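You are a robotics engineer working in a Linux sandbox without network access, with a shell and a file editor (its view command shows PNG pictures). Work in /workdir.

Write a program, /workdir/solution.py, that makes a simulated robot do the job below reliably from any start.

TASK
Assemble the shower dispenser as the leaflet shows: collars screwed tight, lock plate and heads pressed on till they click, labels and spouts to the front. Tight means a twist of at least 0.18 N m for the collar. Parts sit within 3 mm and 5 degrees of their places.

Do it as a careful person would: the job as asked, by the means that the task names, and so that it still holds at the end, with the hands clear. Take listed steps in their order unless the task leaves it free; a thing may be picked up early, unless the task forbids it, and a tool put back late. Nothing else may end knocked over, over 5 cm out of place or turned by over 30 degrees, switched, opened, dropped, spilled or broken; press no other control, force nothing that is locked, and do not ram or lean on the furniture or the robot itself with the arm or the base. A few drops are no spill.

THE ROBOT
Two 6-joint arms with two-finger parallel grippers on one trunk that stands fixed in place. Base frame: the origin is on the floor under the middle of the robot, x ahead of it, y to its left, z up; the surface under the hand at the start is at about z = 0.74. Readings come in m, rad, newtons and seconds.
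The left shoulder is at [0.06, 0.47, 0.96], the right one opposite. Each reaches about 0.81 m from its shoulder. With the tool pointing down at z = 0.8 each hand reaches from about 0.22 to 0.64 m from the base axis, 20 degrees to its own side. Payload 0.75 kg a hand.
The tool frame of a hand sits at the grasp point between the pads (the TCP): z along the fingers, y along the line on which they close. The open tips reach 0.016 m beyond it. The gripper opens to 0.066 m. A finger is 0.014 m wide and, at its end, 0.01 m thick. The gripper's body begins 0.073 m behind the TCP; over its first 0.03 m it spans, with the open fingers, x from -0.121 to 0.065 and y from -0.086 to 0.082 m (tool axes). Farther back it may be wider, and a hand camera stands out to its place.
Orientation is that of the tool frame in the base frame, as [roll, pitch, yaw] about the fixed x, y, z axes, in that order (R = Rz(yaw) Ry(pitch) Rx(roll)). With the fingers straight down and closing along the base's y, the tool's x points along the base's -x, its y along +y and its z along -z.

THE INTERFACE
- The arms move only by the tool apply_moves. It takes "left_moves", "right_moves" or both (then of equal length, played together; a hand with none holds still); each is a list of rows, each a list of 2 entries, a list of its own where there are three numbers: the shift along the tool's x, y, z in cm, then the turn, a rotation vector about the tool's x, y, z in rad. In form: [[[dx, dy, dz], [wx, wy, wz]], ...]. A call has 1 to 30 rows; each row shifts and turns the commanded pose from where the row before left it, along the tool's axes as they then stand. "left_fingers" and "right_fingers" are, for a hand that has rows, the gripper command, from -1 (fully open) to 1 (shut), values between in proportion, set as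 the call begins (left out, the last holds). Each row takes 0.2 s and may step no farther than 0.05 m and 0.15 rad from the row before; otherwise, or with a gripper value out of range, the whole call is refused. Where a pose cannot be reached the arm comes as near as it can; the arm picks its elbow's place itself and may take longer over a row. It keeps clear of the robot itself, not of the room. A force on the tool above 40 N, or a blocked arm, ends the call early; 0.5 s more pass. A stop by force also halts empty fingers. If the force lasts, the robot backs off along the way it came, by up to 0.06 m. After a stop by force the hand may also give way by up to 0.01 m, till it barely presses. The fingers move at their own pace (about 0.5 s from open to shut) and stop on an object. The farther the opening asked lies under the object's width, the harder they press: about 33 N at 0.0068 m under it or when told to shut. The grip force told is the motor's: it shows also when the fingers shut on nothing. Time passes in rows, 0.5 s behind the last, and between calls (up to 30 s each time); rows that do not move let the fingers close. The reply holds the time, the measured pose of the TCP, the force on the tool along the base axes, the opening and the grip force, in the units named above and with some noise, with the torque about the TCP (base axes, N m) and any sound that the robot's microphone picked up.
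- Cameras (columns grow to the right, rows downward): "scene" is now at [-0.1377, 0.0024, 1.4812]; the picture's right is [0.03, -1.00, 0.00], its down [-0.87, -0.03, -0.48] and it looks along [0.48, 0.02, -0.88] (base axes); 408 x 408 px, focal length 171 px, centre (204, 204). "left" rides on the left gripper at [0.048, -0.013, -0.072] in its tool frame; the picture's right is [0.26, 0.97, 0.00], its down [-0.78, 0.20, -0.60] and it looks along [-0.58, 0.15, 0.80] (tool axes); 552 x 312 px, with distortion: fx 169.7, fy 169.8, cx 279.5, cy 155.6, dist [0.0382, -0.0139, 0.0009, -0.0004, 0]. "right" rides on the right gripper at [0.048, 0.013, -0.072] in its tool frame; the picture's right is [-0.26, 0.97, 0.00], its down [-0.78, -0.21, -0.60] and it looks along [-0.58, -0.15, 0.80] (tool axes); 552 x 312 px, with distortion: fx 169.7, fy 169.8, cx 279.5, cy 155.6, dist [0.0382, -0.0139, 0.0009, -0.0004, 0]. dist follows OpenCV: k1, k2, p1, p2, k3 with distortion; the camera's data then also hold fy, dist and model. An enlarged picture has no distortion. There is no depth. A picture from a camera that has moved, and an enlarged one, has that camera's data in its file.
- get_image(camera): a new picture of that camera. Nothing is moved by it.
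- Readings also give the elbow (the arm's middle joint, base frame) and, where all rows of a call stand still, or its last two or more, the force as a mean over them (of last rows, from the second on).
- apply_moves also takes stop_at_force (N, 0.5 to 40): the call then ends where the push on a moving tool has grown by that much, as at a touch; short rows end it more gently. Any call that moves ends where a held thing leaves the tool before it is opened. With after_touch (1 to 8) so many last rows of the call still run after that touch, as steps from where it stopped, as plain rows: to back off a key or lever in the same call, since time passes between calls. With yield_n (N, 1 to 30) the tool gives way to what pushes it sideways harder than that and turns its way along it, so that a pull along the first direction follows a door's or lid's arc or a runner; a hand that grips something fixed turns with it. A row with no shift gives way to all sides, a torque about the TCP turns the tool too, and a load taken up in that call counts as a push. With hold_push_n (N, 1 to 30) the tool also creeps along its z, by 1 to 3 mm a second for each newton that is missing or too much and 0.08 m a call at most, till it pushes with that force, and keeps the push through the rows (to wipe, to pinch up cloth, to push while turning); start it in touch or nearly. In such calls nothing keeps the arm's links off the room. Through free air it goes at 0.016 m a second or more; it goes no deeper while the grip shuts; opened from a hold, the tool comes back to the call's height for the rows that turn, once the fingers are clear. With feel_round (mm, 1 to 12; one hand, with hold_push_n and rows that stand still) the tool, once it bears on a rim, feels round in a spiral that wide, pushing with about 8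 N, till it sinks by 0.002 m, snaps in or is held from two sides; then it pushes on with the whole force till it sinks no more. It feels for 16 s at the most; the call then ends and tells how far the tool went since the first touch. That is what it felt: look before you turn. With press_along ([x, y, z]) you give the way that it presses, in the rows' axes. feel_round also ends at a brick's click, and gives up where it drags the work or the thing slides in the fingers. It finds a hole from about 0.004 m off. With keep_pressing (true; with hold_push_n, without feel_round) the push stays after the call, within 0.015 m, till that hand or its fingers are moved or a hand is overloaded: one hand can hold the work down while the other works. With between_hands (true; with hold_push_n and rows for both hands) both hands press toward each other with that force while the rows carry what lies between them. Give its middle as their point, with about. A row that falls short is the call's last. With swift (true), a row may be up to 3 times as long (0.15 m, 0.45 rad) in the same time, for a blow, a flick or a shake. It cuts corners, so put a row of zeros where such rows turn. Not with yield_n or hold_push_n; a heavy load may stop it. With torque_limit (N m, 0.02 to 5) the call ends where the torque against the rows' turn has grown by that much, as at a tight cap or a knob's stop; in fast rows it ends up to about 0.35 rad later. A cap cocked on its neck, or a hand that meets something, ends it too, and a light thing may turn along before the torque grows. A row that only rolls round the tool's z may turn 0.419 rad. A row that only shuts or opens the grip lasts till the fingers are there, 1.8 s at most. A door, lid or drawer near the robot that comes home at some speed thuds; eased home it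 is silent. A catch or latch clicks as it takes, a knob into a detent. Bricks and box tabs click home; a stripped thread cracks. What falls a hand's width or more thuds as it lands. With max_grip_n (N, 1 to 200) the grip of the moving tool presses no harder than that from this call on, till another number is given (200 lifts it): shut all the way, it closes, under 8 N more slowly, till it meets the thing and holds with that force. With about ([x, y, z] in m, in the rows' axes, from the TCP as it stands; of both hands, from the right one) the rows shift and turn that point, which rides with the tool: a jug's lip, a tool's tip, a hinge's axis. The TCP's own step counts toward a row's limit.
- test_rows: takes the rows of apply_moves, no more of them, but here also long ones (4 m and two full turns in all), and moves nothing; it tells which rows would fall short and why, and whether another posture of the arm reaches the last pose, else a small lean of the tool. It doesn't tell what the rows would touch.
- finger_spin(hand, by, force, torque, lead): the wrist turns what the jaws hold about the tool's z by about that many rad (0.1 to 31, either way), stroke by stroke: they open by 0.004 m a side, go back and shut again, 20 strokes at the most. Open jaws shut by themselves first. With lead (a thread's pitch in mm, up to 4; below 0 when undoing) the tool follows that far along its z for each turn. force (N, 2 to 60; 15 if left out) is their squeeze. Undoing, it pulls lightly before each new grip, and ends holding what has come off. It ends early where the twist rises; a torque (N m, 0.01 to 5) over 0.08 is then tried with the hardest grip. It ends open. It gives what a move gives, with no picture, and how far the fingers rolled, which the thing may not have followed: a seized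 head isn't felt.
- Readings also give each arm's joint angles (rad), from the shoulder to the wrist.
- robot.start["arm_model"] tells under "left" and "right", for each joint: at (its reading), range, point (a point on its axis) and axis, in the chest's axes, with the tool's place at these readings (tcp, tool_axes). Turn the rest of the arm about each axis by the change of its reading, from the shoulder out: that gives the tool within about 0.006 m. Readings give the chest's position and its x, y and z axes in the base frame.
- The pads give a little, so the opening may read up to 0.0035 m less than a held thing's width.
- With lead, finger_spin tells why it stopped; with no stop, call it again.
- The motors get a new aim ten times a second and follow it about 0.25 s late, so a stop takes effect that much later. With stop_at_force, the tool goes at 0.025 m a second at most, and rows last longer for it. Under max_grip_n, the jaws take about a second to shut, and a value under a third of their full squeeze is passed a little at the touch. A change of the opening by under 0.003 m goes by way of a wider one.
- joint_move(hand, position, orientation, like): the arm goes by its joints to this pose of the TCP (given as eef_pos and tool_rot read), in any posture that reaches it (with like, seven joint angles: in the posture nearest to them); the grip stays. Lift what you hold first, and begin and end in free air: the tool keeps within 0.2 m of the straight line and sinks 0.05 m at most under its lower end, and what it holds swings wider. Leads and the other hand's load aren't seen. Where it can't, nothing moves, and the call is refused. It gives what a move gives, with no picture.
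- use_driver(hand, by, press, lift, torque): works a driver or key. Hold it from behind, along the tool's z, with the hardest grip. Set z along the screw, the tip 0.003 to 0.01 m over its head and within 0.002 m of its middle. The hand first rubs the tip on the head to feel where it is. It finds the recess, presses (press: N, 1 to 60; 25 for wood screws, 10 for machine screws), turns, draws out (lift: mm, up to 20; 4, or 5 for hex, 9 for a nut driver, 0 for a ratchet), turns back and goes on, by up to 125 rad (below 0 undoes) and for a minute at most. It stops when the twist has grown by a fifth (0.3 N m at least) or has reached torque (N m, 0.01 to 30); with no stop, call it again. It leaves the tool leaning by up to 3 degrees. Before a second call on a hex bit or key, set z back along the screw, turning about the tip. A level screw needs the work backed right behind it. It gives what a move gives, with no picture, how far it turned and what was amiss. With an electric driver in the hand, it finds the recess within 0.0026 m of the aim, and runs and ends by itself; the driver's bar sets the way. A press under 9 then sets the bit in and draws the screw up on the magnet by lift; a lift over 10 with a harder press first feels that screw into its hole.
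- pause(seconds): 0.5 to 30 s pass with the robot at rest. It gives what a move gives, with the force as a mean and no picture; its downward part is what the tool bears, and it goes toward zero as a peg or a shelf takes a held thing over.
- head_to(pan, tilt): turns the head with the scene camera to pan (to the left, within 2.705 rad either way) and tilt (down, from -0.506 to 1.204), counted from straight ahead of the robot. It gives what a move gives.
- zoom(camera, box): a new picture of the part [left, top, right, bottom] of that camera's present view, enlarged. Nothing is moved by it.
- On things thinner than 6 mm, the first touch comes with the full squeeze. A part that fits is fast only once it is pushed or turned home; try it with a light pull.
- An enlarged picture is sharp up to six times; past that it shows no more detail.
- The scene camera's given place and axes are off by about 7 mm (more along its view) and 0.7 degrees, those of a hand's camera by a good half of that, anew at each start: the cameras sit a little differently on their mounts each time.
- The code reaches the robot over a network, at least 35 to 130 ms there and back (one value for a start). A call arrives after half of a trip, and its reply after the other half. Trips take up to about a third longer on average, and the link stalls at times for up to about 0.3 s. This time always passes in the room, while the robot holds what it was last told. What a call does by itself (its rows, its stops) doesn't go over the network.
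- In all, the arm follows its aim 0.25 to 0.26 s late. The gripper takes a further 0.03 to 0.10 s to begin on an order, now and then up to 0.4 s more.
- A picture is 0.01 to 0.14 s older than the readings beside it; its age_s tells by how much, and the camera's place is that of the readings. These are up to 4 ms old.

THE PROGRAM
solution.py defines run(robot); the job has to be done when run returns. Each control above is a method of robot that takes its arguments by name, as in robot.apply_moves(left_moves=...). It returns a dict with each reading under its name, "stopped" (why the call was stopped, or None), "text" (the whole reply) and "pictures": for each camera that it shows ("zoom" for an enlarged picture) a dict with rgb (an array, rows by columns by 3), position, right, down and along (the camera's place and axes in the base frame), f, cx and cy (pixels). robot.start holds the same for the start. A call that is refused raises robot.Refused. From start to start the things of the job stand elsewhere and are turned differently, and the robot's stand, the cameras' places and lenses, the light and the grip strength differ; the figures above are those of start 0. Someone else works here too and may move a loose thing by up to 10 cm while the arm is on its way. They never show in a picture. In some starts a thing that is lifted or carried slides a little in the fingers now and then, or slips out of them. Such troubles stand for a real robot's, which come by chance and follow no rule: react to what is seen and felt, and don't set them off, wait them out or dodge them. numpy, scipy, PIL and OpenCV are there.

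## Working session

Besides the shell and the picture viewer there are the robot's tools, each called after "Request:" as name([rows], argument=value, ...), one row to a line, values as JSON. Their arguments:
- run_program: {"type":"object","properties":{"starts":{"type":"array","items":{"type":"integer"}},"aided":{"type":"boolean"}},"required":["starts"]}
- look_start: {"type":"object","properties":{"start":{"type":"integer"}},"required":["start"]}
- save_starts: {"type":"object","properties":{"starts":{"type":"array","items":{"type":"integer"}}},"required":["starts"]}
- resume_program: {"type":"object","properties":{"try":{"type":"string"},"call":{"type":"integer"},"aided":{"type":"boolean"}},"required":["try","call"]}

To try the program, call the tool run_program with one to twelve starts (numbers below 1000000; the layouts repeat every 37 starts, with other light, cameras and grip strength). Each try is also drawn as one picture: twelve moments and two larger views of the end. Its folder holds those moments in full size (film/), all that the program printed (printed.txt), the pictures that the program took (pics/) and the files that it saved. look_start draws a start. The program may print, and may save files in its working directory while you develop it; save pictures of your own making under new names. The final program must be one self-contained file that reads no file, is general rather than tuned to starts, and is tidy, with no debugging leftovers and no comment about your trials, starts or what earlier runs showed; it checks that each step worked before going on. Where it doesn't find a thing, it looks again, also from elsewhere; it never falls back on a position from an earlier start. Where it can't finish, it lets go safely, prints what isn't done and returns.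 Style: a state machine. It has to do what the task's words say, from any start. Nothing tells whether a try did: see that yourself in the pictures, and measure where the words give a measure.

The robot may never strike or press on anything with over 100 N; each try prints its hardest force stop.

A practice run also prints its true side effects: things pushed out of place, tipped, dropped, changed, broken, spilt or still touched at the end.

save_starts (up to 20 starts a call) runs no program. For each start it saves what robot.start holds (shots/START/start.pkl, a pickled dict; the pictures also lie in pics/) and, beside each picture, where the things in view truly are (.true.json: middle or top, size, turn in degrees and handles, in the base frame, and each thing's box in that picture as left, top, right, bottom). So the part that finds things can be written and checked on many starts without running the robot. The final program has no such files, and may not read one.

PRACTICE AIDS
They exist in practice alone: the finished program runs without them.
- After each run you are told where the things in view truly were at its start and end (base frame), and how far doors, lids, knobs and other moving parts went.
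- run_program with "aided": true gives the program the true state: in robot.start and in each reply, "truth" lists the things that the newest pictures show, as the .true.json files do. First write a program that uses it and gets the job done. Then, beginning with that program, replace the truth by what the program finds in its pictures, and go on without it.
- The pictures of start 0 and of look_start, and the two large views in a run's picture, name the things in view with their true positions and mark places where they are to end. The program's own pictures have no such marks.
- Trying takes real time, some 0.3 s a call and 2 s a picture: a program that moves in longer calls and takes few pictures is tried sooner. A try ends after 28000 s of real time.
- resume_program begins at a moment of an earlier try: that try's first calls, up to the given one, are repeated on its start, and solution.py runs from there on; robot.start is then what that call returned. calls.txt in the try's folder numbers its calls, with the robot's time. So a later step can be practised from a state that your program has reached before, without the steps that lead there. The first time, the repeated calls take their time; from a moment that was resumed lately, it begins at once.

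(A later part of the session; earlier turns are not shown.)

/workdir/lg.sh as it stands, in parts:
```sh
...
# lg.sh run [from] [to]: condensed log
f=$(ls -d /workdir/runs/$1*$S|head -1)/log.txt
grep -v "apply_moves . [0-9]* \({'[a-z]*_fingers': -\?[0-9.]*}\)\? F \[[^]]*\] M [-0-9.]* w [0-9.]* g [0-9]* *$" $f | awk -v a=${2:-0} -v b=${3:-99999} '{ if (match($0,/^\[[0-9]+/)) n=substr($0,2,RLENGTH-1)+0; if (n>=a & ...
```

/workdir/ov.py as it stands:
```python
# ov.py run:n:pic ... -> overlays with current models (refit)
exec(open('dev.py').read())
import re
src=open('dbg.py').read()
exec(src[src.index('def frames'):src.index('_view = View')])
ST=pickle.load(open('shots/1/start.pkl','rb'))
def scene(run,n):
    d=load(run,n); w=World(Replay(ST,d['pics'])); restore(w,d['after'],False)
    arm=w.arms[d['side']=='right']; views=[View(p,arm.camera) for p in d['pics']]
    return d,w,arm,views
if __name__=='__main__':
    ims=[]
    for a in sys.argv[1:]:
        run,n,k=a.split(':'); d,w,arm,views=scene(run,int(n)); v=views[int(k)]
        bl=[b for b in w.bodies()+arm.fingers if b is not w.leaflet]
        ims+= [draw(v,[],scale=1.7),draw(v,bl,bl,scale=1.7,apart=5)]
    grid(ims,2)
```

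```bash
cd /workdir && cat src/c_arm.py src/d_arm.py src/e_models.py
```

```text
# ---------------------------------------------------------------- the arms' kinematics

DOWN = np.diag([-1.0, 1.0, -1.0])
UPPER_ARM, UPPER_BEND, FOREARM, HAND = np.hypot(0.3, 0.06), np.arctan2(0.06, 0.3), 0.3, 0.2
JOINT_LOW = vec(-2.6, -1.2, 0.36, -2.8, 0.3, -2.98)
JOINT_HIGH = vec(2.6, 1.19, 2.75, 2.8, 2.12, 2.98)
JOINT_AXES = (2, 1, 1, 2, 1, 2)
LINKS = np.array([[0, 0, 0], [0.06, 0, 0.3], [0, 0, FOREARM], [0, 0, 0], [0, 0, 0], [0, 0, HAND]])


def about(axis, angle):
    """Rotation matrices about a coordinate axis, for any array of angles."""
    i, j = (axis + 1) % 3, (axis + 2) % 3
    R = np.zeros(np.shape(angle) + (3, 3))
    R[..., axis, axis] = 1
    R[..., i, i] = R[..., j, j] = np.cos(angle)
    R[..., j, i] = np.sin(angle)
    R[..., i, j] = -R[..., j, i]
    return R


def forward(q):
    """The tool's pose from the shoulder, and each joint's place and axis, for any array of postures."""
    R, p = np.eye(3), np.zeros(q.shape[:-1] + (3,))
    places, axes = [], []
    for j, axis in enumerate(JOINT_AXES):
        R = R @ about(axis, q[..., j])
        places.append(p)
        axes.append(R[..., axis])
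        p = p + R @ LINKS[j]
    return frame(R, p), np.stack(places, -2), np.stack(axes, -2)


def backward(T):
    """The postures for tool poses given from the shoulder, and how far inside the joints' limits they lie."""
    wrist = T[..., :3, 3] - HAND * T[..., :3, 2]
    far = length(wrist)
    bend = np.arccos(np.clip((far ** 2 - UPPER_ARM ** 2 - FOREARM ** 2) / (2 * UPPER_ARM * FOREARM), -1, 1))
    swing = np.arctan2(wrist[..., 1], wrist[..., 0])
    lift = (np.arccos(wrist[..., 2] / far) - UPPER_BEND
            - np.arctan2(FOREARM * np.sin(bend), UPPER_ARM + FOREARM * np.cos(bend)))
    elbow = bend + UPPER_BEND
    R = np.swapaxes(about(2, swing) @ about(1, lift + elbow), -1, -2) @ T[..., :3, :3]
    q = np.stack([swing, lift, elbow, np.arctan2(R[..., 1, 2], R[..., 0, 2]),
                  np.arccos(np.clip(R[..., 2, 2], -1, 1)), np.arctan2(R[..., 2, 1], -R[..., 2, 0])], -1)
    return q, (np.minimum(q - JOINT_LOW, JOINT_HIGH - q) * vec(1, 3, 1, 1, 1, 1)).min(-1)
# ---------------------------------------------------------------- one arm: where it truly is, and how to move it

STILL = [[0.0, 0.0, 0.0], [0.0, 0.0, 0.0]]
OPEN = 66 * MM
STIFFNESS = vec(260, 260, 260, 60, 80, 20)


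class Trouble(Exception):
    """A step did not work out."""


class Drift:
    """How far the tool lies from where the motors read it: a Gaussian process over the arm's postures, made of
    offsets of the mount, the joints and the tool, of sag, and of a local rest."""

    SIZES = np.r_[[9 * MM] * 3, [0.7 * DEG] * 3, [0.5 * DEG] * 6, [3 * MM] * 3, [2.5 * DEG] * 3, [1.5 * DEG] * 3]
    LOCAL = spread(1.5, 1.5, 1.5, 0.5, 0.5, 0.5)

    def __init__(self):
        self.postures, self.errors, self.noise = np.zeros((0, 6)), np.zeros((0, 6)), []
        self.basis, self.weights, self.precision = np.zeros((0, len(self.SIZES))), np.zeros(0), np.zeros((0, 0))

    def terms(self, q):
        T, places, axes = forward(q)
        R, p = T[..., :3, :3], T[..., :3, 3]
        eye, zero = np.broadcast_to(np.eye(3), R.shape), np.zeros(R.shape)
        joints = np.concatenate([np.cross(axes, p[..., None, :] - places), axes], -1)
        Rt = np.swapaxes(R, -1, -2)
        rows = [np.concatenate([eye, zero], -1), np.concatenate([np.cross(eye, p[..., None, :]), eye], -1), joints,
                np.concatenate([Rt, zero], -1), np.concatenate([zero, Rt], -1),
                joints[..., [1, 2, 4], :] * joints[..., [1, 2, 4], 2:3]]
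        return np.swapaxes(np.concatenate(rows, -2), -1, -2) * self.SIZES

    def kinship(self, q):
        return np.exp(-length((q[..., None, :] - self.postures) * vec(1, 1, 1, 0.6, 0.6, 0.4)) / 0.7)

    def learn(self, q, error, noise):
        """The newest sighting is taken at its word, as the things around were placed by it too."""
        self.postures, self.errors = np.vstack([self.postures, q])[-60:], np.vstack([self.errors, error])[-60:]
        self.noise = [older + self.LOCAL * 0.004 for older in self.noise[-59:]] + [noise]
        self.basis = np.vstack(self.terms(self.postures))
        K = self.basis @ self.basis.T + np.kron(self.kinship(self.postures), self.LOCAL)
        K += block_diag(*self.noise[:-1], 0.02 * noise)
        self.precision = np.linalg.inv(K)
        self.weights = self.precision @ self.errors.ravel()

    def mean(self, q):
        return (self.terms(q) @ (self.basis.T @ self.weights)
                + self.kinship(q) @ self.weights.reshape(-1, 6) @ self.LOCAL)

    def doubt(self, q):
        terms = self.terms(q)
        link = terms @ self.basis.T + np.kron(self.kinship(q), self.LOCAL)
        return terms @ terms.T + 1.02 * self.LOCAL - link @ self.precision @ link.T


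class Arm:
    """Poses are those of the real tool in the board's frame; postures are what the motors read."""

    def __init__(self, robot, side):
        self.robot, self.side = robot, side
        self.sign = 1 if side == 'left' else -1
        chest = frame(np.array(robot.start['chest axes']).T, robot.start['chest position'])
        self.shoulder = shift(*carry(chest, robot.start['arm_model'][side]['point'][1]))
        self.mount = self.shoulder
        self.parking = backward(frame(turn(self.sign * 20 * DEG * Z) @ DOWN, (0.14, self.sign * 0.11, 0.16)))[0]
        self.drift = Drift()
        self.tool = Body()
        self.camera = Body(parent=self.tool)
        self.fingers = [Body(finger_shape(k), parent=self.tool, blur=2 * MM) for k in (-1, 1)]
        self.calibrated, self.attempts, self.mountings = False, 0, []
        self.shut, self.held_width, self.clicks = False, 0.0, 0
        self.read(robot.start)
        self.aim = self.q
        self.camera.local = inv(self.told) @ View(robot.start['pictures'][side], None).told

    def read(self, reply):
        R = Rotation.from_euler('xyz', reply[self.side + '_tool_rot']).as_matrix()
        self.locate(frame(R, reply[self.side + '_eef_pos']))
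        self.width = reply[self.side + '_width']
        for finger, k in zip(self.fingers, (-1, 1)):
            finger.local = shift(y=k * self.width / 2)
        self.reply = reply

    def read_camera(self, told):
        """The camera's place in a picture is a later reading of the tool's pose than that of the last move."""
        self.mountings.append(inv(self.told) @ told)
        first = self.mountings[0]
        self.locate(told @ inv(nudged(first, np.median(offset(first, np.array(self.mountings)), 0))))

    def locate(self, told):
        self.told = told
        self.q = backward(inv(self.shoulder) @ told)[0]
        self.tool.local = self.pose()

    @property
    def parked(self):
        return np.abs(self.q - self.parking).max() < 0.1

    @property
    def twist(self):
        """The torque against a clockwise turn about the fingers' axis."""
        return -self.told[:3, 2] @ self.reply[self.side + '_moment']

    def pose(self, q=None):
        q = self.q if q is None else q
        return self.mount @ nudged(forward(q)[0], self.drift.mean(q))

    def posture(self, T, rounds=3):
        T = inv(self.mount) @ T
        q, room = backward(T)
        for _ in range(rounds):
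            q, room = backward(nudged(T, -self.drift.mean(q)))
        return q, room

    @staticmethod
    def play(q):
        """Half the band in which friction holds each joint still; the shoulder's grows with its load."""
        reach = length(forward(q)[0][:2, 3])
        return vec(1.8, 26 * reach, 6.0, 2.0, 3.2, 2.0) * 1e-3

    def follow(self, path, width=None, touch=False, wait=0, **options):
        """Plays a list of postures. Each joint is aimed beyond its goal by its play, so that it gets there.
        Where the tool may touch something, all that is left of the way is counted as wound up in the joints."""
        aims, start, last, slack = [self.aim], self.q, self.q, self.aim - self.q
        for q in path:
            moves = np.abs(q - last) > 0.8e-3
            slack = np.where(moves, np.sign(q - last) * self.play(q), slack)
            if len(aims) == 1 and len(path) > 1:
                aims.append(last + slack)
            last = np.where(moves, q, last)
            aims.append(last + slack)
        rows = self.rows(aims) + [STILL] * wait
        for i in range(0, len(rows), 30):
            if self.call(rows[i:i + 30], width, **options)['stopped']:
                return False
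        self.aim = aims[-1]
        if not touch:
            play = self.play(self.q)
            self.aim = self.q + np.where(np.abs(self.q - start) > 2.5e-3, slack, np.clip(self.aim - self.q, -play, play))
        return True

    @staticmethod
    def rows(aims):
        aims = np.vstack(aims[:1] + [np.linspace(a, b, int(np.abs(b - a).max() / 0.5) + 2)[1:] for a, b in zip(aims, aims[1:])])
        rows, poses = [], forward(aims)[0]
        for A, B in zip(poses, poses[1:]):
            step = offset(np.eye(4), inv(A) @ B)
            n = int(max(length(step[:3]) / 0.049, length(step[3:]) / 0.148)) + 1
            rows += [[(100 / n * turn(-step[3:] * i / n) @ step[:3]).tolist(), (step[3:] / n).tolist()] for i in range(n)]
        return rows

    def call(self, rows, width=None, **options):
        options[self.side + '_moves'] = rows
        if width is not None:
            options[self.side + '_fingers'] = float(np.clip(1 - 2 * width / OPEN, -1, 1))
            self.shut, self.held_width = width == 0, 0.0
        self.read(self.robot.apply_moves(**options))
        heard = self.reply['text'].partition('heard:')[2].partition('\n')[0]
        self.clicks += 'snap' in heard or 'click' in heard
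        if self.reply['stopped']:
            self.aim = self.q
        if self.width < self.held_width - 3.5 * MM:
            self.held_width = self.width
            raise Trouble('the part has slipped in the %s hand' % self.side)
        return self.reply

    def grip(self, width):
        """Shuts the fingers, and tells whether they hold something of that width."""
        self.call([STILL] * 4, 0.0, max_grip_n=200)
        self.held_width = self.width
        return abs(self.width - width + 1.5 * MM) < 4 * MM

    def open(self, width):
        self.call([STILL] * 3, width)

    def line(self, goal, step=8 * MM):
        """The postures along a straight way from here to a pose."""
        here = self.pose()
        way = offset(here, goal)
        n = int(max(length(way[:3]) / step, length(way[3:]) / 0.1)) + 1
        return self.posture(nudged(here, way * np.arange(1, n + 1)[:, None] / n))

    def glide(self, goal, **options):
        path, play = self.line(goal)
        if play.min() < -0.05 or np.abs(np.diff(np.vstack([self.q, path]), axis=0)).max() > 0.7:
            return False
        return self.follow(path, **options)

    def press(self, most):
        """Presses straight down, harder and harder, till something clicks; then eases off. Tells whether it did."""
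        clicks, start = self.clicks, self.q
        tool, places, axes = forward(start)
        give = -np.cross(axes, tool[:3, 3] - places)[:, 2] / STIFFNESS
        for force in np.arange(6, most, 4):
            if self.clicks > clicks or length(vec(*self.reply[self.side + '_ft_force'])) > 32:
                break
            if not self.follow([start + force * give], touch=True, wait=1):
                break
        self.call(self.rows([self.aim, self.q]))
        self.aim = self.q
        return self.clicks > clicks

    def feel(self):
        """Feels round for a hole under a held part that bears on its rim."""
        self.call([STILL] * 2, hold_push_n=12, feel_round=4, press_along=(-self.pose()[2, :3]).tolist())
        self.aim = self.q

    def miss(self, goal, point=(0, 0, 0)):
        """What is left to go: the shift of a point that rides with the tool, and the turn."""
        here = self.pose()
        return carry(goal, point) - carry(here, point), offset(here, goal)[3:]

    def settle(self, goal, point=(0, 0, 0), across=1.0 * MM, height=1.5 * MM, angle=0.8 * DEG, tries=8):
        for _ in range(tries):
            away, askew = self.miss(goal, point)
            if length(away[:2]) < across and abs(away[2]) < height and length(askew) < angle:
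                return True
            q, room = self.posture(goal)
            if room < -0.08 or not self.follow([q]):
                return False
        return False
# ---------------------------------------------------------------- what things look like (mm)
# The board's frame has its origin on the board under the bracket's middle; the dispenser's front faces -x.

BOARD = vec(-85, -390, 225, 390)
TABLE_Z = -10
POCKETS = {'green': 64, 'blue': 0, 'orange': -64}
POST_Y, POST_TOP = 108, 101
FLOOR, RIM, NECK_TOP = 8, 31.8, 106
RACK_X, RACK_YS, RACK_TOP = 170, (180, 240, 300), 94
PEG_X, PEG_YS, PEG_TOP = 160, (-215, -275, -335), 12
COLLAR_YS = (-195, -255, -315)
PLATE_REST = (165, -30, 14)


def board_shape():
    s = Shape(2.5)
    x0, y0, x1, y1 = BOARD + vec(6, 6, -6, -6)
    s.loop([(x0, y0, 0), (x1, y0, 0), (x1, y1, 0), (x0, y1, 0)])
    s.box((*BOARD[:2], TABLE_Z), (*BOARD[2:], -2), edges='')
    s.box((RACK_X - 25, 145.5, RACK_TOP - 7.3), (RACK_X + 25, 334.5, RACK_TOP), edges='tb')
    for y in (145.5, 327.3):
        s.box((RACK_X - 25, y, 0), (RACK_X + 25, y + 7.2, RACK_TOP - 7.3), edges='v')
    for y in (-100, 40):
        s.box((130, y - 5, 0), (200, y + 5, PLATE_REST[2]), edges='tv')
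    for y in PEG_YS:
        s.drum(PEG_X, y, 8.6, 0, PEG_TOP, edges='tv')
        s.drum(PEG_X, y, 3.5, PEG_TOP, 20, edges='')
    return s


def bracket_shape():
    s = Shape(2.0)
    s.box((-34.1, -119.3, 0), (34.1, 119.3, 7.8), edges='t')
    s.box((-28.5, -93.5, FLOOR), (28.5, 93.5, RIM), edges='tv')
    for y in POCKETS.values():
        s.loop([(-26, y - 26, RIM), (26, y - 26, RIM), (26, y + 26, RIM), (-26, y + 26, RIM)])
    for y in (-POST_Y, POST_Y):
        s.drum(0, y, 5.8, FLOOR, POST_TOP, edges='tv')
        s.drum(0, y, 2.9, POST_TOP, 108, edges='v')
        s.drum(0, y, 2.9, 108, 112, top=1.3, edges='tv')
    return s


def shelf_shape():
    """The robot's own base plate, in the base frame."""
    s = Shape(6.0)
    s.line((177, -450, 835), (177, 450, 835))
    s.box((-100, -750, 790), (177, 750, 835), edges='')
    return s


def leaflet_shape():
    s = Shape(5.0)
    foot, slope = vec(-96, 0, 0), vec(134, 0, 265)
    front = unit(np.cross(slope, Y))
    for share in (0, 0.47, 0.9, 1):
        s.line(foot + share * slope - 205 * Y, foot + share * slope + 205 * Y, front, front)
    for y in (-210, -100, 0, 100, 210):
        s.line(foot + y * Y, foot + 0.9 * slope + y * Y, front, front)
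    s.solid([corner + y * Y for corner in (foot, foot + slope, -foot) for y in (-210, 210)])
    return s


def bottle_shape():
    s = Shape(2.0)
    s.box((-25, -25, 0), (25, 25, 92), radius=3.9)
    s.drum(0, 0, 12, 92, NECK_TOP, edges='tv')
    s.ring(0, 0, NECK_TOP, 8.4, out=-1)
    return s


def pump_shape():
    s = Shape(1.0)
    s.drum(0, 0, 11.5, 0, 1.9, edges='tb')
    s.drum(0, 0, 5.95, 1.9, 19, edges='tv')
    s.drum(0, 0, 3.8, 19, 30.1, edges='tv')
    s.drum(0, 0, 3.8, 30.1, 32, edges='t', top=2.7)
    s.drum(0, 0, 7.5, -26.5, 0, edges='bv')
    s.drum(0, 0, 2.5, -88, -26.5, edges='bv')
    return s


def collar_shape():
    s = Shape(1.0)
    s.drum(0, 0, 15.95, 0, 16)
    s.ring(0, 0, 13, 15.95)
    s.ring(0, 0, 16, 6.7, out=-1)
    return s


def plate_shape():
    s = Shape(1.5)
    s.box((-23, -119, 0), (23, 119, 5))
    for y, r in [(y, 17.15) for y in POCKETS.values()] + [(-POST_Y, 3.3), (POST_Y, 3.3)]:
        s.ring(0, y, 5, r, out=-1)
    return s


def head_shape():
    s = Shape(1.0, dark=True)
    s.drum(0, 0, 12.28, 10, 21, radius=1.7, edges='tv')
    s.ring(0, 0, 10, 12.28, -1)
    s.drum(0, 0, 7.74, 0, 10, edges='bv')
    s.ring(0, 0, 0, 3.9, -1, -1)
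    s.box((-39.6, -4.06, 13), (-10, 4.06, 19.45), radius=0.3)
    return s


def finger_shape(side):
    """In the tool's axes, from the plane of the finger's pad."""
    s = Shape(1.0)
    inner, back, flank = -side * Y, unit(vec(0, 50 * side, 16.1)), unit(vec(50, 0, 12.1))
    for k in (-1, 1):
        s.line((5.55 * k, 0.42 * side, 16), (14.73 * k, 3.0 * side, -25), inner, flank * (k, 1, 1))
        s.line((5.55 * k, 1.85 * side, 16), (14.73 * k, 18.1 * side, -25), back, flank * (k, 1, 1))
        s.line((0, 1.6 * side, -2.75), (5.36 * k, 3.0 * side, -25), inner, inner)
    s.line((-5.55, 0.42 * side, 16), (5.55, 0.42 * side, 16), inner, Z)
    sections = ((5.55, 0.42, 1.85, 16), (16.7, 3.6, 21.7, -34), (30, 3.6, 50, -75))
    for pair in (sections[:2], sections[1:]):
        s.solid([(k * x, side * y, z) for x, *ys, z in pair for y in ys for k in (-1, 1)])
    return s
```

```bash
cd /workdir && cat t29.py; cat mk.sh; cat ed.py; sed -n 100,242p src/a_geom.py
```

```text
# chain-replay of held-head looks
exec(open('ov.py').read().split("if __name__")[0])
import glob
for a in sys.argv[1:]: exec(a)
def chains():
    for rd in sorted(sum([glob.glob('runs/%s*'%r) for r in ('028','030','031')],[])):
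        ch=[]
        for f in sorted(glob.glob(rd+'/L*.pkl')):
            try: d=pickle.load(open(f,'rb'))
            except Exception: continue
            i=d['focus'][0] if d['focus'] else 0; b=d['before']['things'][i]
            if i>=10 and b[5] in (0,1) and d['truth']:
                ch.append((f,d))
            else:
                if ch: yield rd,ch
                ch=[]
        if ch: yield rd,ch
if not os.path.exists('ch.pkl'):
    out=[]
    for rd,ch in chains():
        z=[(d['after']['arms'][d['side']=='right']['tool']@d['after']['things'][d['focus'][0]][4])[2,3] for f,d in ch]
        k=next((j for j,h in enumerate(z) if h<0.139),len(ch))
        if '125' in rd and '126' in ch[0][0]: k=2
        if k: out.append([f for f,d in ch[:min(k,5)]])
    pickle.dump(out,open('ch.pkl','wb'))
E=[]
for ch in pickle.load(open('ch.pkl','rb')):
    state=None; line=''
    for f in ch:
        d=pickle.load(open(f,'rb')); w=World(Replay(ST,d['pics']))
        if '/030' in f: w.steps=[[s[min(1,len(s)-1)]] for s in w.steps]; w.seats=sum(w.steps,[])
        restore(w,d['before'],False); arm=w.arms[d['side']=='right']; arm.read_camera=lambda told:None
        focus=[w.things[i] for i in d['focus']]; t=focus[0]
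        if state is None: first=t.local; state=first,(DOUBT if 'DOUBT' in globals() else t.doubt)
        t.local,t.doubt=state
        w.look(arm,focus,d['points']); state=t.local,t.doubt
        tr=min([x for x in d['truth'] if x['name']=='pump head'],key=lambda x:length(t.centre+d['B']-x['centre']))
        br=[x for x in d['truth'] if x['name']=='dispenser bracket']
        be=(w.bracket.local[:3,3]+d['B']-br[0]['centre'])*(1,1,0) if br else 0
        e=(t.centre+d['B']-tr['centre']-be)*1e3; o=offset(first,t.local)*U
        line+=' %.2f/%2.0f'%(t.credit,np.arccos(min(1,first[:3,2]@t.local[:3,2]))/DEG)
    dl=lean(t.pose)/DEG-tr['tilt']; E.append([*e,dl,t.credit])
    print(f[5:-4].replace('start',''),'tilt %2.0f'%(np.arccos(-first[2,2])/DEG),'e',np.round(e,1),'lean %.0f T%d'%(lean(t.pose)/DEG,tr['tilt']),line)
E=np.array(E); print('rms',np.sqrt((E**2).mean(0)),'mean',E.mean(0))
#!/bin/bash
# mk.sh exp.py -> solution.py with the dev harness
cd /workdir; (for f in src/[a-y]_*.py; do cat $f; echo; echo; done; cat dbg.py; [ -n "$1" ] && cat $1) > solution.py; python -c "import ast;ast.parse(open('solution.py').read())"
def sub(f,*pairs):
    f=f if '/' in f or f.endswith('.py') else __import__('glob').glob('/workdir/src/%s_*.py'%f)[0]
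    s=open(f).read()
    for a,b in pairs:
        assert s.count(a)==1,(f,a,s.count(a)); s=s.replace(a,b)
    open(f,'w').write(s)
def between(f,a,b,new):
    f=f if '/' in f or f.endswith('.py') else __import__('glob').glob('/workdir/src/%s_*.py'%f)[0]
    s=open(f).read(); assert s.count(a)==1,(a,s.count(a)); i=s.index(a); j=s.index(b,i) if b else len(s)
    open(f,'w').write(s[:i]+new+s[j:])
# ---------------------------------------------------------------- shapes: sampled edges and convex solids


class Solid:
    def __init__(self, corners):
        self.corners = corners
        self.planes = np.unique(np.round(ConvexHull(corners).equations, 7), axis=0)
        self.middle = (corners.min(0) + corners.max(0)) / 2
        self.radius = length(corners - self.middle).max()

    def span(self, starts, rays, grow=0.0):
        """Where the lines start + t * ray enter and leave; they miss where the first is the greater."""
        normals = self.planes[:, :3]
        rate = normals @ np.atleast_2d(rays).T + 1e-9
        at = (grow - normals @ np.atleast_2d(starts).T - self.planes[:, 3:]) / rate
        return np.where(rate < 0, at, -np.inf).max(0), np.where(rate > 0, at, np.inf).min(0)


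class Shape:
    """A rigid thing, given in mm. Each edge sample has a point, a tangent, two axes across it, in those axes the
    normals of the faces that meet there, a rounding radius, a side (for round flanks) and its edge's number."""

    def __init__(self, pitch=2.0, dark=False):
        self.pitch, self.dark = pitch, dark
        self.table = np.zeros((0, 19), np.float32)
        self.solids = []

    def add(self, P, T, N1, N2, radius=0.0, side=0):
        n, number = len(P), self.table[-1, -1] + 1 if len(self.table) else 0
        U = unit(np.cross(T, vec(0.48, 0.6, 0.64)))
        V = np.cross(T, U)
        vectors = [np.broadcast_to(c, (n, 3)) for c in (P * MM, T, U, V)]
        numbers = [np.broadcast_to(c, n) for c in (dot(N1, U), dot(N1, V), dot(N2, U), dot(N2, V), radius * MM, side, number)]
        self.table = np.vstack([self.table, np.column_stack(vectors + numbers)]).astype(np.float32)

    def line(self, a, b, n1=Z, n2=Z, radius=0.0, side=0):
        a, b = vec(*a), vec(*b)
        n = max(3, int(length(b - a) / self.pitch + 0.5))
        s = (np.arange(n) + 0.5) / n
        if np.ndim(radius):
            radius = radius[0] + s * (radius[1] - radius[0])
        self.add(a + s[:, None] * (b - a), unit(b - a), n1, n2, radius, side)

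    def loop(self, corners, normal=Z):
        for a, b in zip(corners, np.roll(corners, 1, 0)):
            self.line(a, b, normal, normal)

    def ring(self, x, y, z, r, up=1, out=1, radius=0.0):
        n = max(16, int(2 * np.pi * r / self.pitch + 0.5))
        for quarter in np.array_split(2 * np.pi * (np.arange(n) + 0.5) / n, 4):
            radial = np.c_[np.cos(quarter), np.sin(quarter), 0 * quarter]
            P = vec(x, y, z - up * radius) + (r - out * radius) * radial
            self.add(P, np.cross(Z, radial), up * Z, out * radial, radius)

    def solid(self, corners):
        self.solids.append(Solid(np.asarray(corners, float) * MM))

    def box(self, lo, hi, radius=0.0, edges='tbv'):
        """Edges: t on top, b at the bottom, v upright."""
        ends = np.array([lo, hi], float)
        core = ends + [[radius], [-radius]]
        for k in range(3):
            i, j = (k + 1) % 3, (k + 2) % 3
            for si, sj in np.ndindex(2, 2):
                a, b = core.copy()
                a[i] = b[i] = core[si, i]
                a[j] = b[j] = core[sj, j]
                if ('v' if k == 2 else 't' if a[2] == core[1, 2] else 'b') in edges:
                    self.line(a, b, np.eye(3)[i] * (2 * si - 1), np.eye(3)[j] * (2 * sj - 1), radius)
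        ends += [[0.35 * radius], [-0.35 * radius]]
        self.solid([ends[list(corner), [0, 1, 2]] for corner in np.ndindex(2, 2, 2)])

    def drum(self, x, y, r, z0, z1, radius=0.0, edges='tbv', top=None):
        """An upright cylinder, or a cone where the top's radius is given."""
        top = r if top is None else top
        if 't' in edges:
            self.ring(x, y, z1, top, 1, radius=radius)
        if 'b' in edges:
            self.ring(x, y, z0, r, -1, radius=radius)
        if 'v' in edges:
            for side in (1, -1):
                self.line((x, y, z0 + radius), (x, y, z1 - radius), radius=(r, top), side=side)
        cut = 0.35 * radius
        self.solid([[x + (q - cut) * np.cos(t), y + (q - cut) * np.sin(t), z]
                    for q, z in ((r, z0 + cut), (top, z1 - cut)) for t in np.arange(12) * np.pi / 6])

    def outline(self, eye, index=slice(None)):
        """Points and tangents of the edges as an eye (or each of many eyes) sees them, which of them face it, and
        to which side of a dark shape's contour it gets lighter."""
        table, eye = self.table[index], eye.astype(np.float32)
        P, T, U, V = np.split(table[:, :12], 4, 1)
        u1, v1, u2, v2, radius, side = table[:, 12:18].T
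        u, v = eye @ U.T - dot(P, U), eye @ V.T - dot(P, V)
        far = np.hypot(u, v) + 1e-9
        s = np.minimum(radius / far, 1)
        out = np.where(side != 0, side, np.sign(u * (v1 + v2) - v * (u1 + u2))) * np.sqrt(1 - s * s)
        P = P + (radius / far * (s * u - out * v))[..., None] * U + (radius / far * (s * v + out * u))[..., None] * V
        a, b = u * u1 + v * v1 - radius, u * u2 + v * v2 - radius
        contour = np.where(side != 0, s < 0.9, a * b < 0)
        return P, T, contour | (radius == 0) & (a > 0), np.sign(out) * contour * self.dark

    def ranges(self, eye, rays, grow):
        """How far each ray from an eye goes till it meets one of the solids, grown by so much."""
        far = np.full(len(rays), 9.0)
        to = np.array([solid.middle for solid in self.solids]) - eye
        radii = np.array([solid.radius for solid in self.solids]) + 2 * abs(grow)
        close = (to @ rays.T) ** 2 > (dot(to, to) - radii ** 2)[:, None]
        for k in np.flatnonzero(close.any(1)):
            enter, leave = self.solids[k].span(eye, rays[close[k]], grow)
            far[close[k]] = np.minimum(far[close[k]], np.where(np.maximum(enter, 0) < leave, enter, 9.0))
        return far

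    def outside(self, P):
        """How far each point lies outside the solids (below zero: inside)."""
        flat = P.reshape(-1, 3).T
        depths = [(solid.planes[:, :3] @ flat + solid.planes[:, 3:]).max(0) for solid in self.solids]
        return np.min(depths, 0).reshape(P.shape[:-1])

    def corners(self):
        return np.vstack([solid.corners for solid in self.solids])


class Body:
    """A shape with a pose, in the world or riding on another body."""

    def __init__(self, shape=None, local=np.eye(4), parent=None, blur=-0.3 * MM):
        self.shape, self.local, self.parent = shape, local, parent
        self.blur = blur

    @property
    def pose(self):
        return self.base @ self.local

    @property
    def base(self):
        return np.eye(4) if self.parent is None else self.parent.pose

    def rides(self, other):
        return self is other or (self.parent is not None and self.parent.rides(other))

    def attach(self, parent):
        pose, self.parent = self.pose, parent
        self.local = inv(self.base) @ pose
```

```bash
cd /workdir && for w in 0.15 0.3 0.5; do echo W $w; python t29.py WRONG=$w "DOUBT=spread(1.5,.7,1.5,.7,.7,1.5)" | tail -17 ; done
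```

```text
W 0.15
028_85/L134 tilt 30 e [0.5 0.3 0.8] lean 1 T1  0.65/ 1 0.72/ 1 0.61/ 1 0.80/ 2
028_91/L118 tilt 20 e [-0.7  1.1 -0.9] lean 1 T2  0.70/ 1 0.70/ 1 0.74/ 2 0.72/ 2 0.69/ 2
030_1/L044 tilt  0 e [ 0.6  1.  -0.1] lean 4 T3  0.43/ 0 0.41/ 1 0.32/ 1 0.35/ 1
030_4/L052 tilt 20 e [-1.  -0.   0.8] lean 4 T4  0.75/ 1 0.70/ 1 0.68/ 1 0.73/ 1 0.74/ 1
030_5/L050 tilt 30 e [-0.   0.6  0.8] lean 1 T0  0.66/ 0 0.66/ 1 0.63/ 1
031_111/L109 tilt  0 e [ 0.2 -0.1 -1. ] lean 1 T5  0.62/ 1 0.69/ 2 0.67/ 2 0.69/ 3 0.53/ 3
031_111/L116 tilt  0 e [-0.3 -0.4  0.8] lean 1 T4  0.67/ 0 0.69/ 1 0.75/ 4 0.75/ 4
031_111/L129 tilt 10 e [-0.2  0.9 -0.1] lean 1 T1  0.66/ 0 0.50/ 0 0.49/ 0 0.55/ 1
031_117/L119 tilt 30 e [ 0.   0.9 -0.4] lean 1 T1  0.59/ 0 0.60/ 0 0.61/ 1 0.60/ 1 0.58/ 1
031_117/L148 tilt 20 e [-2.2 -0.3 -0.3] lean 1 T0  0.55/ 2 0.46/ 4 0.49/ 4 0.51/ 3
031_117/L158 tilt 40 e [-1.1 -0.  -0.4] lean 6 T6  0.56/ 0 0.56/ 1 0.58/ 1
031_125/L115 tilt 30 e [-0.5 -0.1  0.2] lean 8 T9  0.69/ 0 0.73/ 1 0.86/ 1 0.87/ 1 0.85/ 1
031_125/L127 tilt 30 e [-0.8  0.3 -0. ] lean 1 T2  0.53/ 1 0.65/ 1
031_130/L104 tilt 10 e [ 0.2  0.4 -0.5] lean 1 T0  0.78/ 0 0.77/ 1 0.76/ 1 0.78/ 1
031_130/L110 tilt 10 e [ 0.2  0.8 -1.2] lean 2 T1  0.73/ 0 0.72/ 0 0.74/ 1
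031_130/L116 tilt 20 e [0.1 0.8 0.5] lean 2 T1  0.65/ 0 0.60/ 0 0.56/ 0
rms [0.76 0.61 0.66 1.37 0.66] mean [-0.31  0.38 -0.08 -0.31  0.64]
W 0.3
028_85/L134 tilt 30 e [0.5 0.3 0.8] lean 1 T1  0.65/ 1 0.73/ 1 0.61/ 1 0.81/ 2
028_91/L118 tilt 20 e [-0.7  1.  -0.9] lean 1 T2  0.70/ 1 0.70/ 2 0.73/ 2 0.73/ 2 0.71/ 3
030_1/L044 tilt  0 e [ 0.7  1.  -0. ] lean 4 T3  0.50/ 0 0.42/ 1 0.40/ 1 0.47/ 1
030_4/L052 tilt 20 e [-1.  -0.   0.7] lean 4 T4  0.76/ 1 0.72/ 1 0.68/ 1 0.74/ 1 0.74/ 1
030_5/L050 tilt 30 e [-0.   0.6  0.8] lean 1 T0  0.67/ 0 0.67/ 1 0.63/ 1
031_111/L109 tilt  0 e [ 0.3 -0.1 -0.9] lean 1 T5  0.68/ 1 0.73/ 2 0.68/ 2 0.69/ 3 0.53/ 3
031_111/L116 tilt  0 e [-0.3 -0.4  0.8] lean 1 T4  0.67/ 1 0.72/ 1 0.66/ 1 0.76/ 4
031_111/L129 tilt 10 e [-0.2  0.9 -0.2] lean 1 T1  0.68/ 0 0.59/ 0 0.48/ 0 0.56/ 1
031_117/L119 tilt 30 e [ 0.   0.9 -0.4] lean 1 T1  0.59/ 0 0.60/ 0 0.61/ 1 0.60/ 1 0.58/ 1
031_117/L148 tilt 20 e [-1.9 -0.4 -0.2] lean 1 T0  0.59/ 3 0.53/ 4 0.56/ 4 0.59/ 3
031_117/L158 tilt 40 e [-1.1 -0.  -0.4] lean 6 T6  0.56/ 0 0.56/ 1 0.59/ 1
031_125/L115 tilt 30 e [-0.5 -0.1  0.2] lean 8 T9  0.69/ 0 0.73/ 1 0.85/ 1 0.87/ 1 0.85/ 1
031_125/L127 tilt 30 e [-0.8  0.2  0. ] lean 1 T2  0.54/ 1 0.66/ 1
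031_130/L104 tilt 10 e [ 0.2  0.4 -0.5] lean 1 T0  0.78/ 1 0.77/ 1 0.78/ 1 0.78/ 1
031_130/L110 tilt 10 e [ 0.3  0.7 -1. ] lean 2 T1  0.70/ 0 0.69/ 0 0.73/ 0
031_130/L116 tilt 20 e [0.2 0.3 0.6] lean 1 T1  0.66/ 0 0.72/ 2 0.76/ 3
rms [0.73 0.57 0.63 1.37 0.68] mean [-0.28  0.33 -0.04 -0.33  0.67]
W 0.5
028_85/L134 tilt 30 e [0.5 0.3 0.8] lean 0 T1  0.67/ 1 0.73/ 1 0.62/ 2 0.82/ 2
028_91/L118 tilt 20 e [-0.7  1.  -0.9] lean 1 T2  0.70/ 1 0.70/ 2 0.74/ 2 0.73/ 2 0.71/ 3
030_1/L044 tilt  0 e [0.7 0.5 0.2] lean 3 T3  0.46/ 0 0.54/ 1 0.53/ 1 0.54/ 1
030_4/L052 tilt 20 e [-1.   0.1  0.3] lean 3 T4  0.76/ 1 0.73/ 1 0.67/ 1 0.75/ 1 0.75/ 2
030_5/L050 tilt 30 e [-0.1  0.6  0.8] lean 1 T0  0.67/ 0 0.66/ 1 0.64/ 1
031_111/L109 tilt  0 e [ 0.2 -0.1 -0.9] lean 1 T5  0.68/ 1 0.69/ 2 0.70/ 2 0.70/ 3 0.54/ 3
031_111/L116 tilt  0 e [-0.2 -0.3  0.7] lean 1 T4  0.70/ 1 0.71/ 1 0.77/ 4 0.78/ 4
031_111/L129 tilt 10 e [-0.1  0.5  0.3] lean 1 T1  0.73/ 0 0.70/ 0 0.74/ 0 0.71/ 0
031_117/L119 tilt 30 e [-0.   0.8 -0.4] lean 1 T1  0.60/ 0 0.61/ 0 0.61/ 1 0.61/ 1 0.58/ 1
031_117/L148 tilt 20 e [-1.5 -0.4  0.1] lean 1 T0  0.65/ 1 0.57/ 3 0.58/ 3 0.66/ 2
031_117/L158 tilt 40 e [-1.1 -0.  -0.5] lean 6 T6  0.57/ 0 0.57/ 1 0.59/ 1
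031_125/L115 tilt 30 e [-0.5 -0.1  0.2] lean 8 T9  0.69/ 0 0.73/ 1 0.85/ 1 0.88/ 1 0.85/ 1
031_125/L127 tilt 30 e [-0.8  0.3  0.1] lean 1 T2  0.54/ 1 0.67/ 1
031_130/L104 tilt 10 e [ 0.2  0.4 -0.5] lean 1 T0  0.79/ 1 0.78/ 1 0.78/ 1 0.78/ 1
031_130/L110 tilt 10 e [ 0.5  0.7 -0.2] lean 2 T1  0.72/ 1 0.68/ 1 0.73/ 1
031_130/L116 tilt 20 e [0.2 0.5 0.5] lean 1 T1  0.77/ 0 0.76/ 1 0.74/ 1
rms [0.66 0.5  0.55 1.38 0.7 ] mean [-0.23  0.3   0.03 -0.49  0.69]
```

```bash
cd /workdir && for w in 0.7 1.0; do echo W $w; python t29.py WRONG=$w "DOUBT=spread(1.5,.7,1.5,.7,.7,1.5)" | grep "125\|rms\|L148" ; done;  python t29.py WRONG=0.5 "DOUBT=spread(1.2,.6,1.2,.7,.7,1.5)" | grep "125\|rms\|L148"
```

```text
W 0.7
031_117/L148 tilt 20 e [-1.2 -0.4  0.3] lean 1 T0  0.68/ 1 0.62/ 3 0.69/ 2 0.73/ 2
031_125/L115 tilt 30 e [-0.5 -0.2  0.2] lean 8 T9  0.70/ 0 0.73/ 1 0.86/ 1 0.88/ 1 0.85/ 2
031_125/L127 tilt 30 e [-0.8  0.2  0.2] lean 1 T2  0.55/ 1 0.67/ 1
rms [0.64 0.46 0.61 1.42 0.72] mean [-0.18  0.25  0.11 -0.69  0.72]
W 1.0
031_117/L148 tilt 20 e [-1.  -0.2  0.5] lean 0 T0  0.74/ 1 0.71/ 2 0.68/ 2 0.72/ 2
031_125/L115 tilt 30 e [-1.8  0.4 -4.5] lean 0 T9  0.62/10 0.69/10 0.87/ 8 0.88/ 8 0.86/ 8
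031_125/L127 tilt 30 e [-0.7  0.3  0.2] lean 1 T2  0.54/ 1 0.66/ 1
rms [0.8  0.49 1.33 2.55 0.74] mean [-0.26  0.34 -0.31 -1.05  0.73]
031_117/L148 tilt 20 e [-1.5 -0.4  0.1] lean 1 T0  0.64/ 1 0.56/ 3 0.58/ 3 0.66/ 2
031_125/L115 tilt 30 e [-0.5 -0.1  0.2] lean 8 T9  0.69/ 0 0.73/ 1 0.85/ 1 0.87/ 1 0.85/ 1
031_125/L127 tilt 30 e [-0.8  0.3  0.1] lean 1 T2  0.54/ 1 0.67/ 1
rms [0.66 0.51 0.55 1.38 0.7 ] mean [-0.23  0.3   0.03 -0.49  0.69]
```

```bash
cd /workdir && grep -H "RELOCATED" runs/02[6-9]*/log.txt runs/03*/log.txt | sed 's/runs\///; s/\/log.txt//' | cut -c1-140 | head -60
```

```text
026_start13:[254 426s]   RELOCATED pump [-0.1  0.4 -0.7 -2.8 -1.5 -0. ]
026_start13:[292 548s]   RELOCATED orange bottle [-0.  -0.   0.   0.  -0.   0.4]
026_start13:[341 641s]   RELOCATED collar [-1.6 -0.6  6.1 -0.2 -0.5 -0. ]
026_start13:[414 805s]   RELOCATED bracket [ 2.   0.1 -0.   0.   0.   0.1]
026_start13:[460 904s]   RELOCATED orange bottle [-5.1 -2.8  0.6 -1.8  3.7  0.4]
026_start13:[464 910s]   RELOCATED collar [-1.5 -0.7 -3.7 -1.4  2.  -0. ]
026_start13:[624 1277s]   RELOCATED bracket [-0.6 -1.3 -0.   0.  -0.  -0.1]
026_start13:[650 1348s]   RELOCATED bracket [-0.5 -1.  -0.  -0.   0.   1.2]
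026_start13:[782 1626s]   RELOCATED pump [-4.8  1.1  0.1 -0.  -1.2 -0. ]
026_start13:[789 1632s]   RELOCATED pump [-1.1  0.5 -1.   2.1 -2.7  0.2]
026_start13:[797 1638s]   RELOCATED pump [-0.5  2.4 -1.3  1.5 -1.3 -0.2]
026_start13:[965 1841s]   RELOCATED head [-2.   0.9  1.3  3.4  5.1 -0.3]
026_start13:[977 1860s]   RELOCATED head [ 0.5 -0.4  0.8  1.1  4.3  0.4]
026_start13:[981 1863s]   RELOCATED pump [-2.8 -3.9  1.4 -3.   0.5  0. ]
026_start13:[985 1866s]   RELOCATED pump [-2.8 10.2 -3.8 -3.3 -8.4 -1. ]
026_start13:[990 1871s]   RELOCATED pump [ 3.  -2.7  0.5 -5.3 -6.1  2.1]
026_start13:[995 1875s]   RELOCATED pump [ 3.4 -2.1  0.  -4.5  0.8  4.8]
026_start13:[1000 1879s]   RELOCATED pump [ 0.2 -0.9  2.5  1.5 -3.8 -1.9]
026_start13:[1020 1896s]   RELOCATED pump [-0.9 -0.2  0.7  2.7 -4.3  0.1]
026_start13:[1125 2005s]   RELOCATED head [-1.   0.3  0.7 -0.7 -4.1  7.5]
026_start13:[1129 2008s]   RELOCATED pump [ 1.4  0.6  0.9  3.   0.7 -0. ]
026_start13:[1136 2014s]   RELOCATED pump [-0.3  0.5  0.4  2.4 -1.7 -0.1]
026_start13:[1151 2027s]   RELOCATED pump [ 0.8  0.3 -0.2  6.2 -1.5  0.1]
026_start13:[1156 2031s]   RELOCATED pump [ 0.9  0.7  1.9  2.7  1.2 -0.5]
026_start2:[68 134s]   RELOCATED green bottle [-1.3 -0.3  9.   0.2 -0.9 -0.3]
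026_start2:[188 326s]   RELOCATED orange bottle [  8.5   1.7   3.1  -0.  -13.2  -1.3]
026_start2:[191 328s]   RELOCATED orange bottle [ 9.  -2.1 14.3 -2.2  8.5  2.8]
026_start2:[311 480s]   RELOCATED green bottle [-0.8  1.7 -2.6  2.   1.3 -0.5]
026_start2:[412 624s]   RELOCATED orange bottle [-2.4  1.7 -0.4  1.   1.8 -0.2]
026_start2:[542 942s]   RELOCATED blue bottle [-0.4 -0.9  0.9 -0.8 -0.  -1.2]
026_start2:[606 1119s]   RELOCATED bracket [-0.8 -0.1 -0.   0.   0.   0.3]
026_start2:[635 1184s]   RELOCATED bracket [-1.  -1.6  0.   0.   0.   2.2]
026_start2:[674 1294s]   RELOCATED collar [-0.9 -0.6  1.8  2.7 -6.3 -1.5]
026_start2:[798 1519s]   RELOCATED plate [ 0.2  0.2 -0.8 -0.  -1.6  0.2]
026_start2:[824 1582s]   RELOCATED head [ 0.1 -1.2  0.3 -3.5 -0.1 -0.2]
026_start2:[832 1600s]   RELOCATED head [ 1.8  0.1 -1.8 -1.3  1.4 -7.5]
026_start2:[832 1600s]   RELOCATED pump [-1.2  3.8 -0.3 12.8 10.  -0.2]
026_start2:[840 1607s]   RELOCATED pump [ 0.6  0.5  0.8 -4.2 -0.2 -0.1]
026_start2:[844 1611s]   RELOCATED pump [ 0.6 -0.5  2.6 -0.9 -4.1 -1.2]
026_start2:[853 1618s]   RELOCATED pump [ 0.6  0.5  1.7 -6.1 -2.4  2.6]
026_start2:[873 1634s]   RELOCATED pump [ 0.6  0.8  0.8 -4.4 -0.7 -0.1]
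026_start2:[878 1638s]   RELOCATED pump [ 0.4 -1.4  2.5 -3.7 -4.7 -1.6]
026_start2:[890 1647s]   RELOCATED pump [ 0.4  0.3  0.4 -2.6 -0.7 -0. ]
026_start2:[893 1649s]   RELOCATED pump [ 0.3 -1.4  1.6 -2.1 -5.1 -1.3]
026_start2:[902 1657s]   RELOCATED pump [ 0.4 -0.4  2.  -4.1 -2.4 -0. ]
026_start2:[914 1667s]   RELOCATED pump [ 0.3  0.2  0.6 -4.7  0.5  0.4]
026_start2:[924 1674s]   RELOCATED pump [ 0.4 -0.9  2.2 -3.3 -3.1 -1.4]
026_start2:[964 1720s]   RELOCATED bracket [ 0.5  0.   0.  -0.   0.  -0.2]
026_start2:[973 1746s]   RELOCATED pump [ 0.3 -0.1  0.8 -8.3 -4.2  0.1]
026_start2:[1058 1844s]   RELOCATED head [ 4.6 -0.5  1.5 -7.2  7.3  1. ]
026_start2:[1073 1877s]   RELOCATED head [ 0.8  0.4 -0.9 -2.5  0.6 -1.2]
026_start2:[1073 1877s]   RELOCATED pump [-0.1  3.1 -0.8 12.3  8.1 -0.1]
026_start2:[1077 1880s]   RELOCATED pump [-0.3 -0.5  1.1  0.5  1.9 -0.6]
026_start2:[1080 1883s]   RELOCATED pump [-1.5 -0.4 -0.   0.1  3.7 -0.4]
026_start2:[1091 1892s]   RELOCATED pump [ 0.4 -0.3  0.7 -5.4 -0.9 -0.1]
026_start2:[1101 1900s]   RELOCATED pump [ 0.4 -0.8  1.4 -4.  -4.9 -1.3]
026_start2:[1110 1908s]   RELOCATED pump [ 0.6 -0.6  1.6 -4.3 -3.8 -1.4]
026_start2:[1117 1914s]   RELOCATED head [ -2.4   0.1  -1.2   1.7 -11.3   0.5]
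026_start2:[1127 1923s]   RELOCATED head [-3.8  0.4  2.6 -2.  -9.6 -1.5]
026_start2:[1127 1923s]   RELOCATED pump [-0.2 -0.5 -0.   0.2  0.2  0. ]
```

```bash
cd /workdir && for f in runs/028*/log.txt runs/031*/log.txt; do echo $f; grep -A2 "RELOCATED" $f | grep -v "LOOK\|^--" | awk '/RELOCATED/{r=$0; next} {print substr(r,1,90), ($0 ~ /inhand/ ? "HELD" : "")}' ; done | cut -c1-120
```

```text
runs/028_start103/log.txt
[21 30s]   RELOCATED green bottle [-0.8  0.9  5.5  0.2 -0.5  0.3] 
runs/028_start51/log.txt
runs/028_start85/log.txt
[32 50s]   RELOCATED blue bottle [-0.3 -0.7  2.3 -0.8  0.6 -0. ] 
[118 144s]   RELOCATED orange bottle [-0.1 -0.2  0.1 -1.9  0.8 -0.7] 
[173 230s]   RELOCATED orange bottle [-2.3  0.1 -2.3 -0.1 -1.9 -0. ] HELD
[635 819s]   RELOCATED collar [ 0.4 -0.1 -0.2  0.5  3.6 -0.1] HELD
[639 824s]   RELOCATED collar [-2.3  0.3 -2.6 -0.5 -3.4 -0. ] 
[654 858s]   RELOCATED collar [-0.1  0.1 -0.9  0.1  0.2 -0. ] 
[741 967s]   RELOCATED plate [ 0.7 -0.1  1.8 -0.6  6.2  0.2] HELD
[778 1019s]   RELOCATED head [ 2.3 -2.6 -1.4  0.7  2.4  3.1] 
[788 1027s]   RELOCATED bracket [ 0.7 -0.1  0.   0.   0.  -0.4] 
[788 1027s]   RELOCATED bracket [ 0.7 -0.1  0.   0.   0.  -0.4] 
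[861 1176s]   RELOCATED head [ 2.2 -6.6  1.9  2.8 -0.9  4.1] 
[875 1224s]   RELOCATED head [-1.   1.6  0.1  4.7  3.3  1.2] 
[879 1228s]   RELOCATED head [ 1.  -1.7  1.  -4.3 -4.6 -1.2] 
[1075 1498s]   RELOCATED head [ 0.8 -2.7  5.6  6.5 -6.9  4.3] 
[1080 1515s]   RELOCATED head [-0.5  3.   1.3  9.3  0.3 -4.4] 
[1097 1536s]   RELOCATED head [ 0.8 -0.8 -1.8  5.5  5.8 -5.7] HELD
[1124 1564s]   RELOCATED head [ -1.6   0.6  -3.   -4.1 -12.8   0.8] HELD
runs/028_start91/log.txt
[225 293s]   RELOCATED pump [-0.6  0.9  0.5 -2.7 -1.  -0.1] 
[710 945s]   RELOCATED plate [ 0.  -0.  -0.3  1.8 -1.6  0.5] HELD
[748 1000s]   RELOCATED head [-0.1  1.4 -0.1  4.1  0.4  0.3] 
[816 1078s]   RELOCATED head [ 1.3 -0.8 -0.6 -2.7 -4.1  1.5] 
[821 1083s]   RELOCATED head [ 0.8 -1.6  2.1 -5.4 -5.6 -1.1] 
[861 1138s]   RELOCATED head [ 0.8 -0.4 -0.1  1.4  3.5  0.7] HELD
[979 1288s]   RELOCATED head [ 0.4 -0.4 -0.8 -1.  -3.3 -0.5] 
[986 1293s]   RELOCATED head [  0.3   1.2  -0.9  -0.6  -2.8 -13.7] 
runs/031_start111/log.txt
[24 39s]   RELOCATED green bottle [  7.2   0.6 -10.3  -8.5  -1.4  -0.4] 
[902 1135s]   RELOCATED head [-0.8  1.1  2.  -0.4  0.4 -1.8] 
[928 1163s]   RELOCATED head [-0.6 -0.5  0.  -2.6  3.1  0.5] 
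runs/031_start117/log.txt
[23 37s]   RELOCATED green bottle [ 0.1  1.   1.5  1.4 -0.2 -0.1] 
[75 98s]   RELOCATED orange bottle [ 6.1 -2.2 -7.4  1.  -1.4  1.4] 
[554 715s]   RELOCATED collar [-0.6 -0.7 -0.2  3.6 -4.2 -0. ] 
[763 1017s]   RELOCATED plate [ 1.5  0.3 -5.8  2.7 -0.6  0.8] 
[788 1050s]   RELOCATED head [-2.  -0.4 -2.4 -0.6  4.9 -0.5] 
[790 1050s]   RELOCATED head [-2.2 -0.6  0.4 -2.9 10.   0.5] 
[842 1099s]   RELOCATED head [-1.   0.5  2.1  3.6  5.7  0.5] 
[846 1108s]   RELOCATED head [ 1.3  1.   3.3  2.1 -4.5  0.5] 
[891 1181s]   RELOCATED head [-0.9 -1.1  1.  -3.8  2.7 -0.8] 
[914 1222s]   RELOCATED head [-0.5 -0.5  0.1  1.9 -1.7 -4.5] HELD
[938 1255s]   RELOCATED head [-2.3 -0.1  0.5 -2.3  7.8 -2.6] 
[1002 1350s]   RELOCATED head [ 0.2 -0.2 -5.1  1.3  2.7 -0.2] HELD
runs/031_start125/log.txt
[149 185s]   RELOCATED orange bottle [-0.2 -0.5  7.  -0.3  0.1  2.7] HELD
[285 325s]   RELOCATED pump [-6.   5.1  0.1  0.3  2.2  0. ] 
[358 410s]   RELOCATED collar [ 7.2 -5.6 -3.2 -2.2  1.1  0. ] 
[545 666s]   RELOCATED collar [ 0.  -0.1 -2.9 -0.1 -0.4 -0. ] 
[687 887s]   RELOCATED collar [ 0.2  0.3  0.2 -0.6 -0.2  0. ] 
[796 1035s]   RELOCATED plate [ 0.2 -0.2 -6.9 -1.   4.3 -0.2] HELD
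[873 1119s]   RELOCATED head [-2.8  0.1  1.2 -2.  -1.1 -1.4] HELD
[929 1170s]   RELOCATED bracket [ 0.6  0.1  0.   0.   0.  -0.1] 
[929 1170s]   RELOCATED bracket [ 0.6  0.1  0.   0.   0.  -0.1] 
[946 1208s]   RELOCATED head [ 0.4 -7.   3.  -7.7  0.5  1. ] 
[957 1215s]   RELOCATED bracket [0.8 0.1 0.  0.  0.  0.2] 
[957 1215s]   RELOCATED bracket [0.8 0.1 0.  0.  0.  0.2] 
[990 1258s]   RELOCATED head [-5.6 -0.1  3.7 -1.5 -7.  -2.1] HELD
[1000 1265s]   RELOCATED head [ 1.3  0.2 -6.   0.7 -9.7  1.9] HELD
[1097 1401s]   RELOCATED head [ 0.7 -0.2  0.1  2.   3.3  0.1] HELD
[1130 1446s]   RELOCATED bracket [ 1.1  0.3  0.  -0.   0.   0. ] 
[1130 1446s]   RELOCATED bracket [ 1.1  0.3  0.  -0.   0.   0. ] 
[1208 1546s]   RELOCATED head [-1.1  0.2 -1.6  0.5 -8.5 -0.5] HELD
[1310 1655s]   RELOCATED head [ 0.3  0.9 -3.  -0.1 -5.8 -2.6] HELD
[1361 1713s]   RELOCATED bracket [-1.7 -2.  -0.  -0.  -0.  -1. ] 
[1361 1713s]   RELOCATED bracket [-1.7 -2.  -0.  -0.  -0.  -1. ] 
runs/031_start130/log.txt
[107 143s]   RELOCATED orange bottle [ 1.6 -0.4 -5.8  0.1 -2.7 -1.1] HELD
[143 179s]   RELOCATED green bottle [ 0.3  0.3 -0.7  0.2  0.2 -0.1] 
[343 398s]   RELOCATED pump [-3.3  5.1  0.4  1.  -0.1  0. ] 
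[352 420s]   RELOCATED collar [ 0.3  0.1  0.9  1.9 -0.9  0. ] 
[391 460s]   RELOCATED collar [ 0.1 -0.  -3.5 -0.5 -1.7  0. ] 
[711 911s]   RELOCATED plate [-0.8  0.  -2.4  0.3 -1.5 -0.1] HELD
[728 926s]   RELOCATED plate [-0.2 -0.4 -2.  -1.5  0.5  0.1] 
[800 1014s]   RELOCATED head [ 0.2 -0.6 -0.3 -2.2 -0.8  1. ] 
[842 1063s]   RELOCATED head [-1.3  0.2 -0.6 -1.3  0.7 -2. ] 
```

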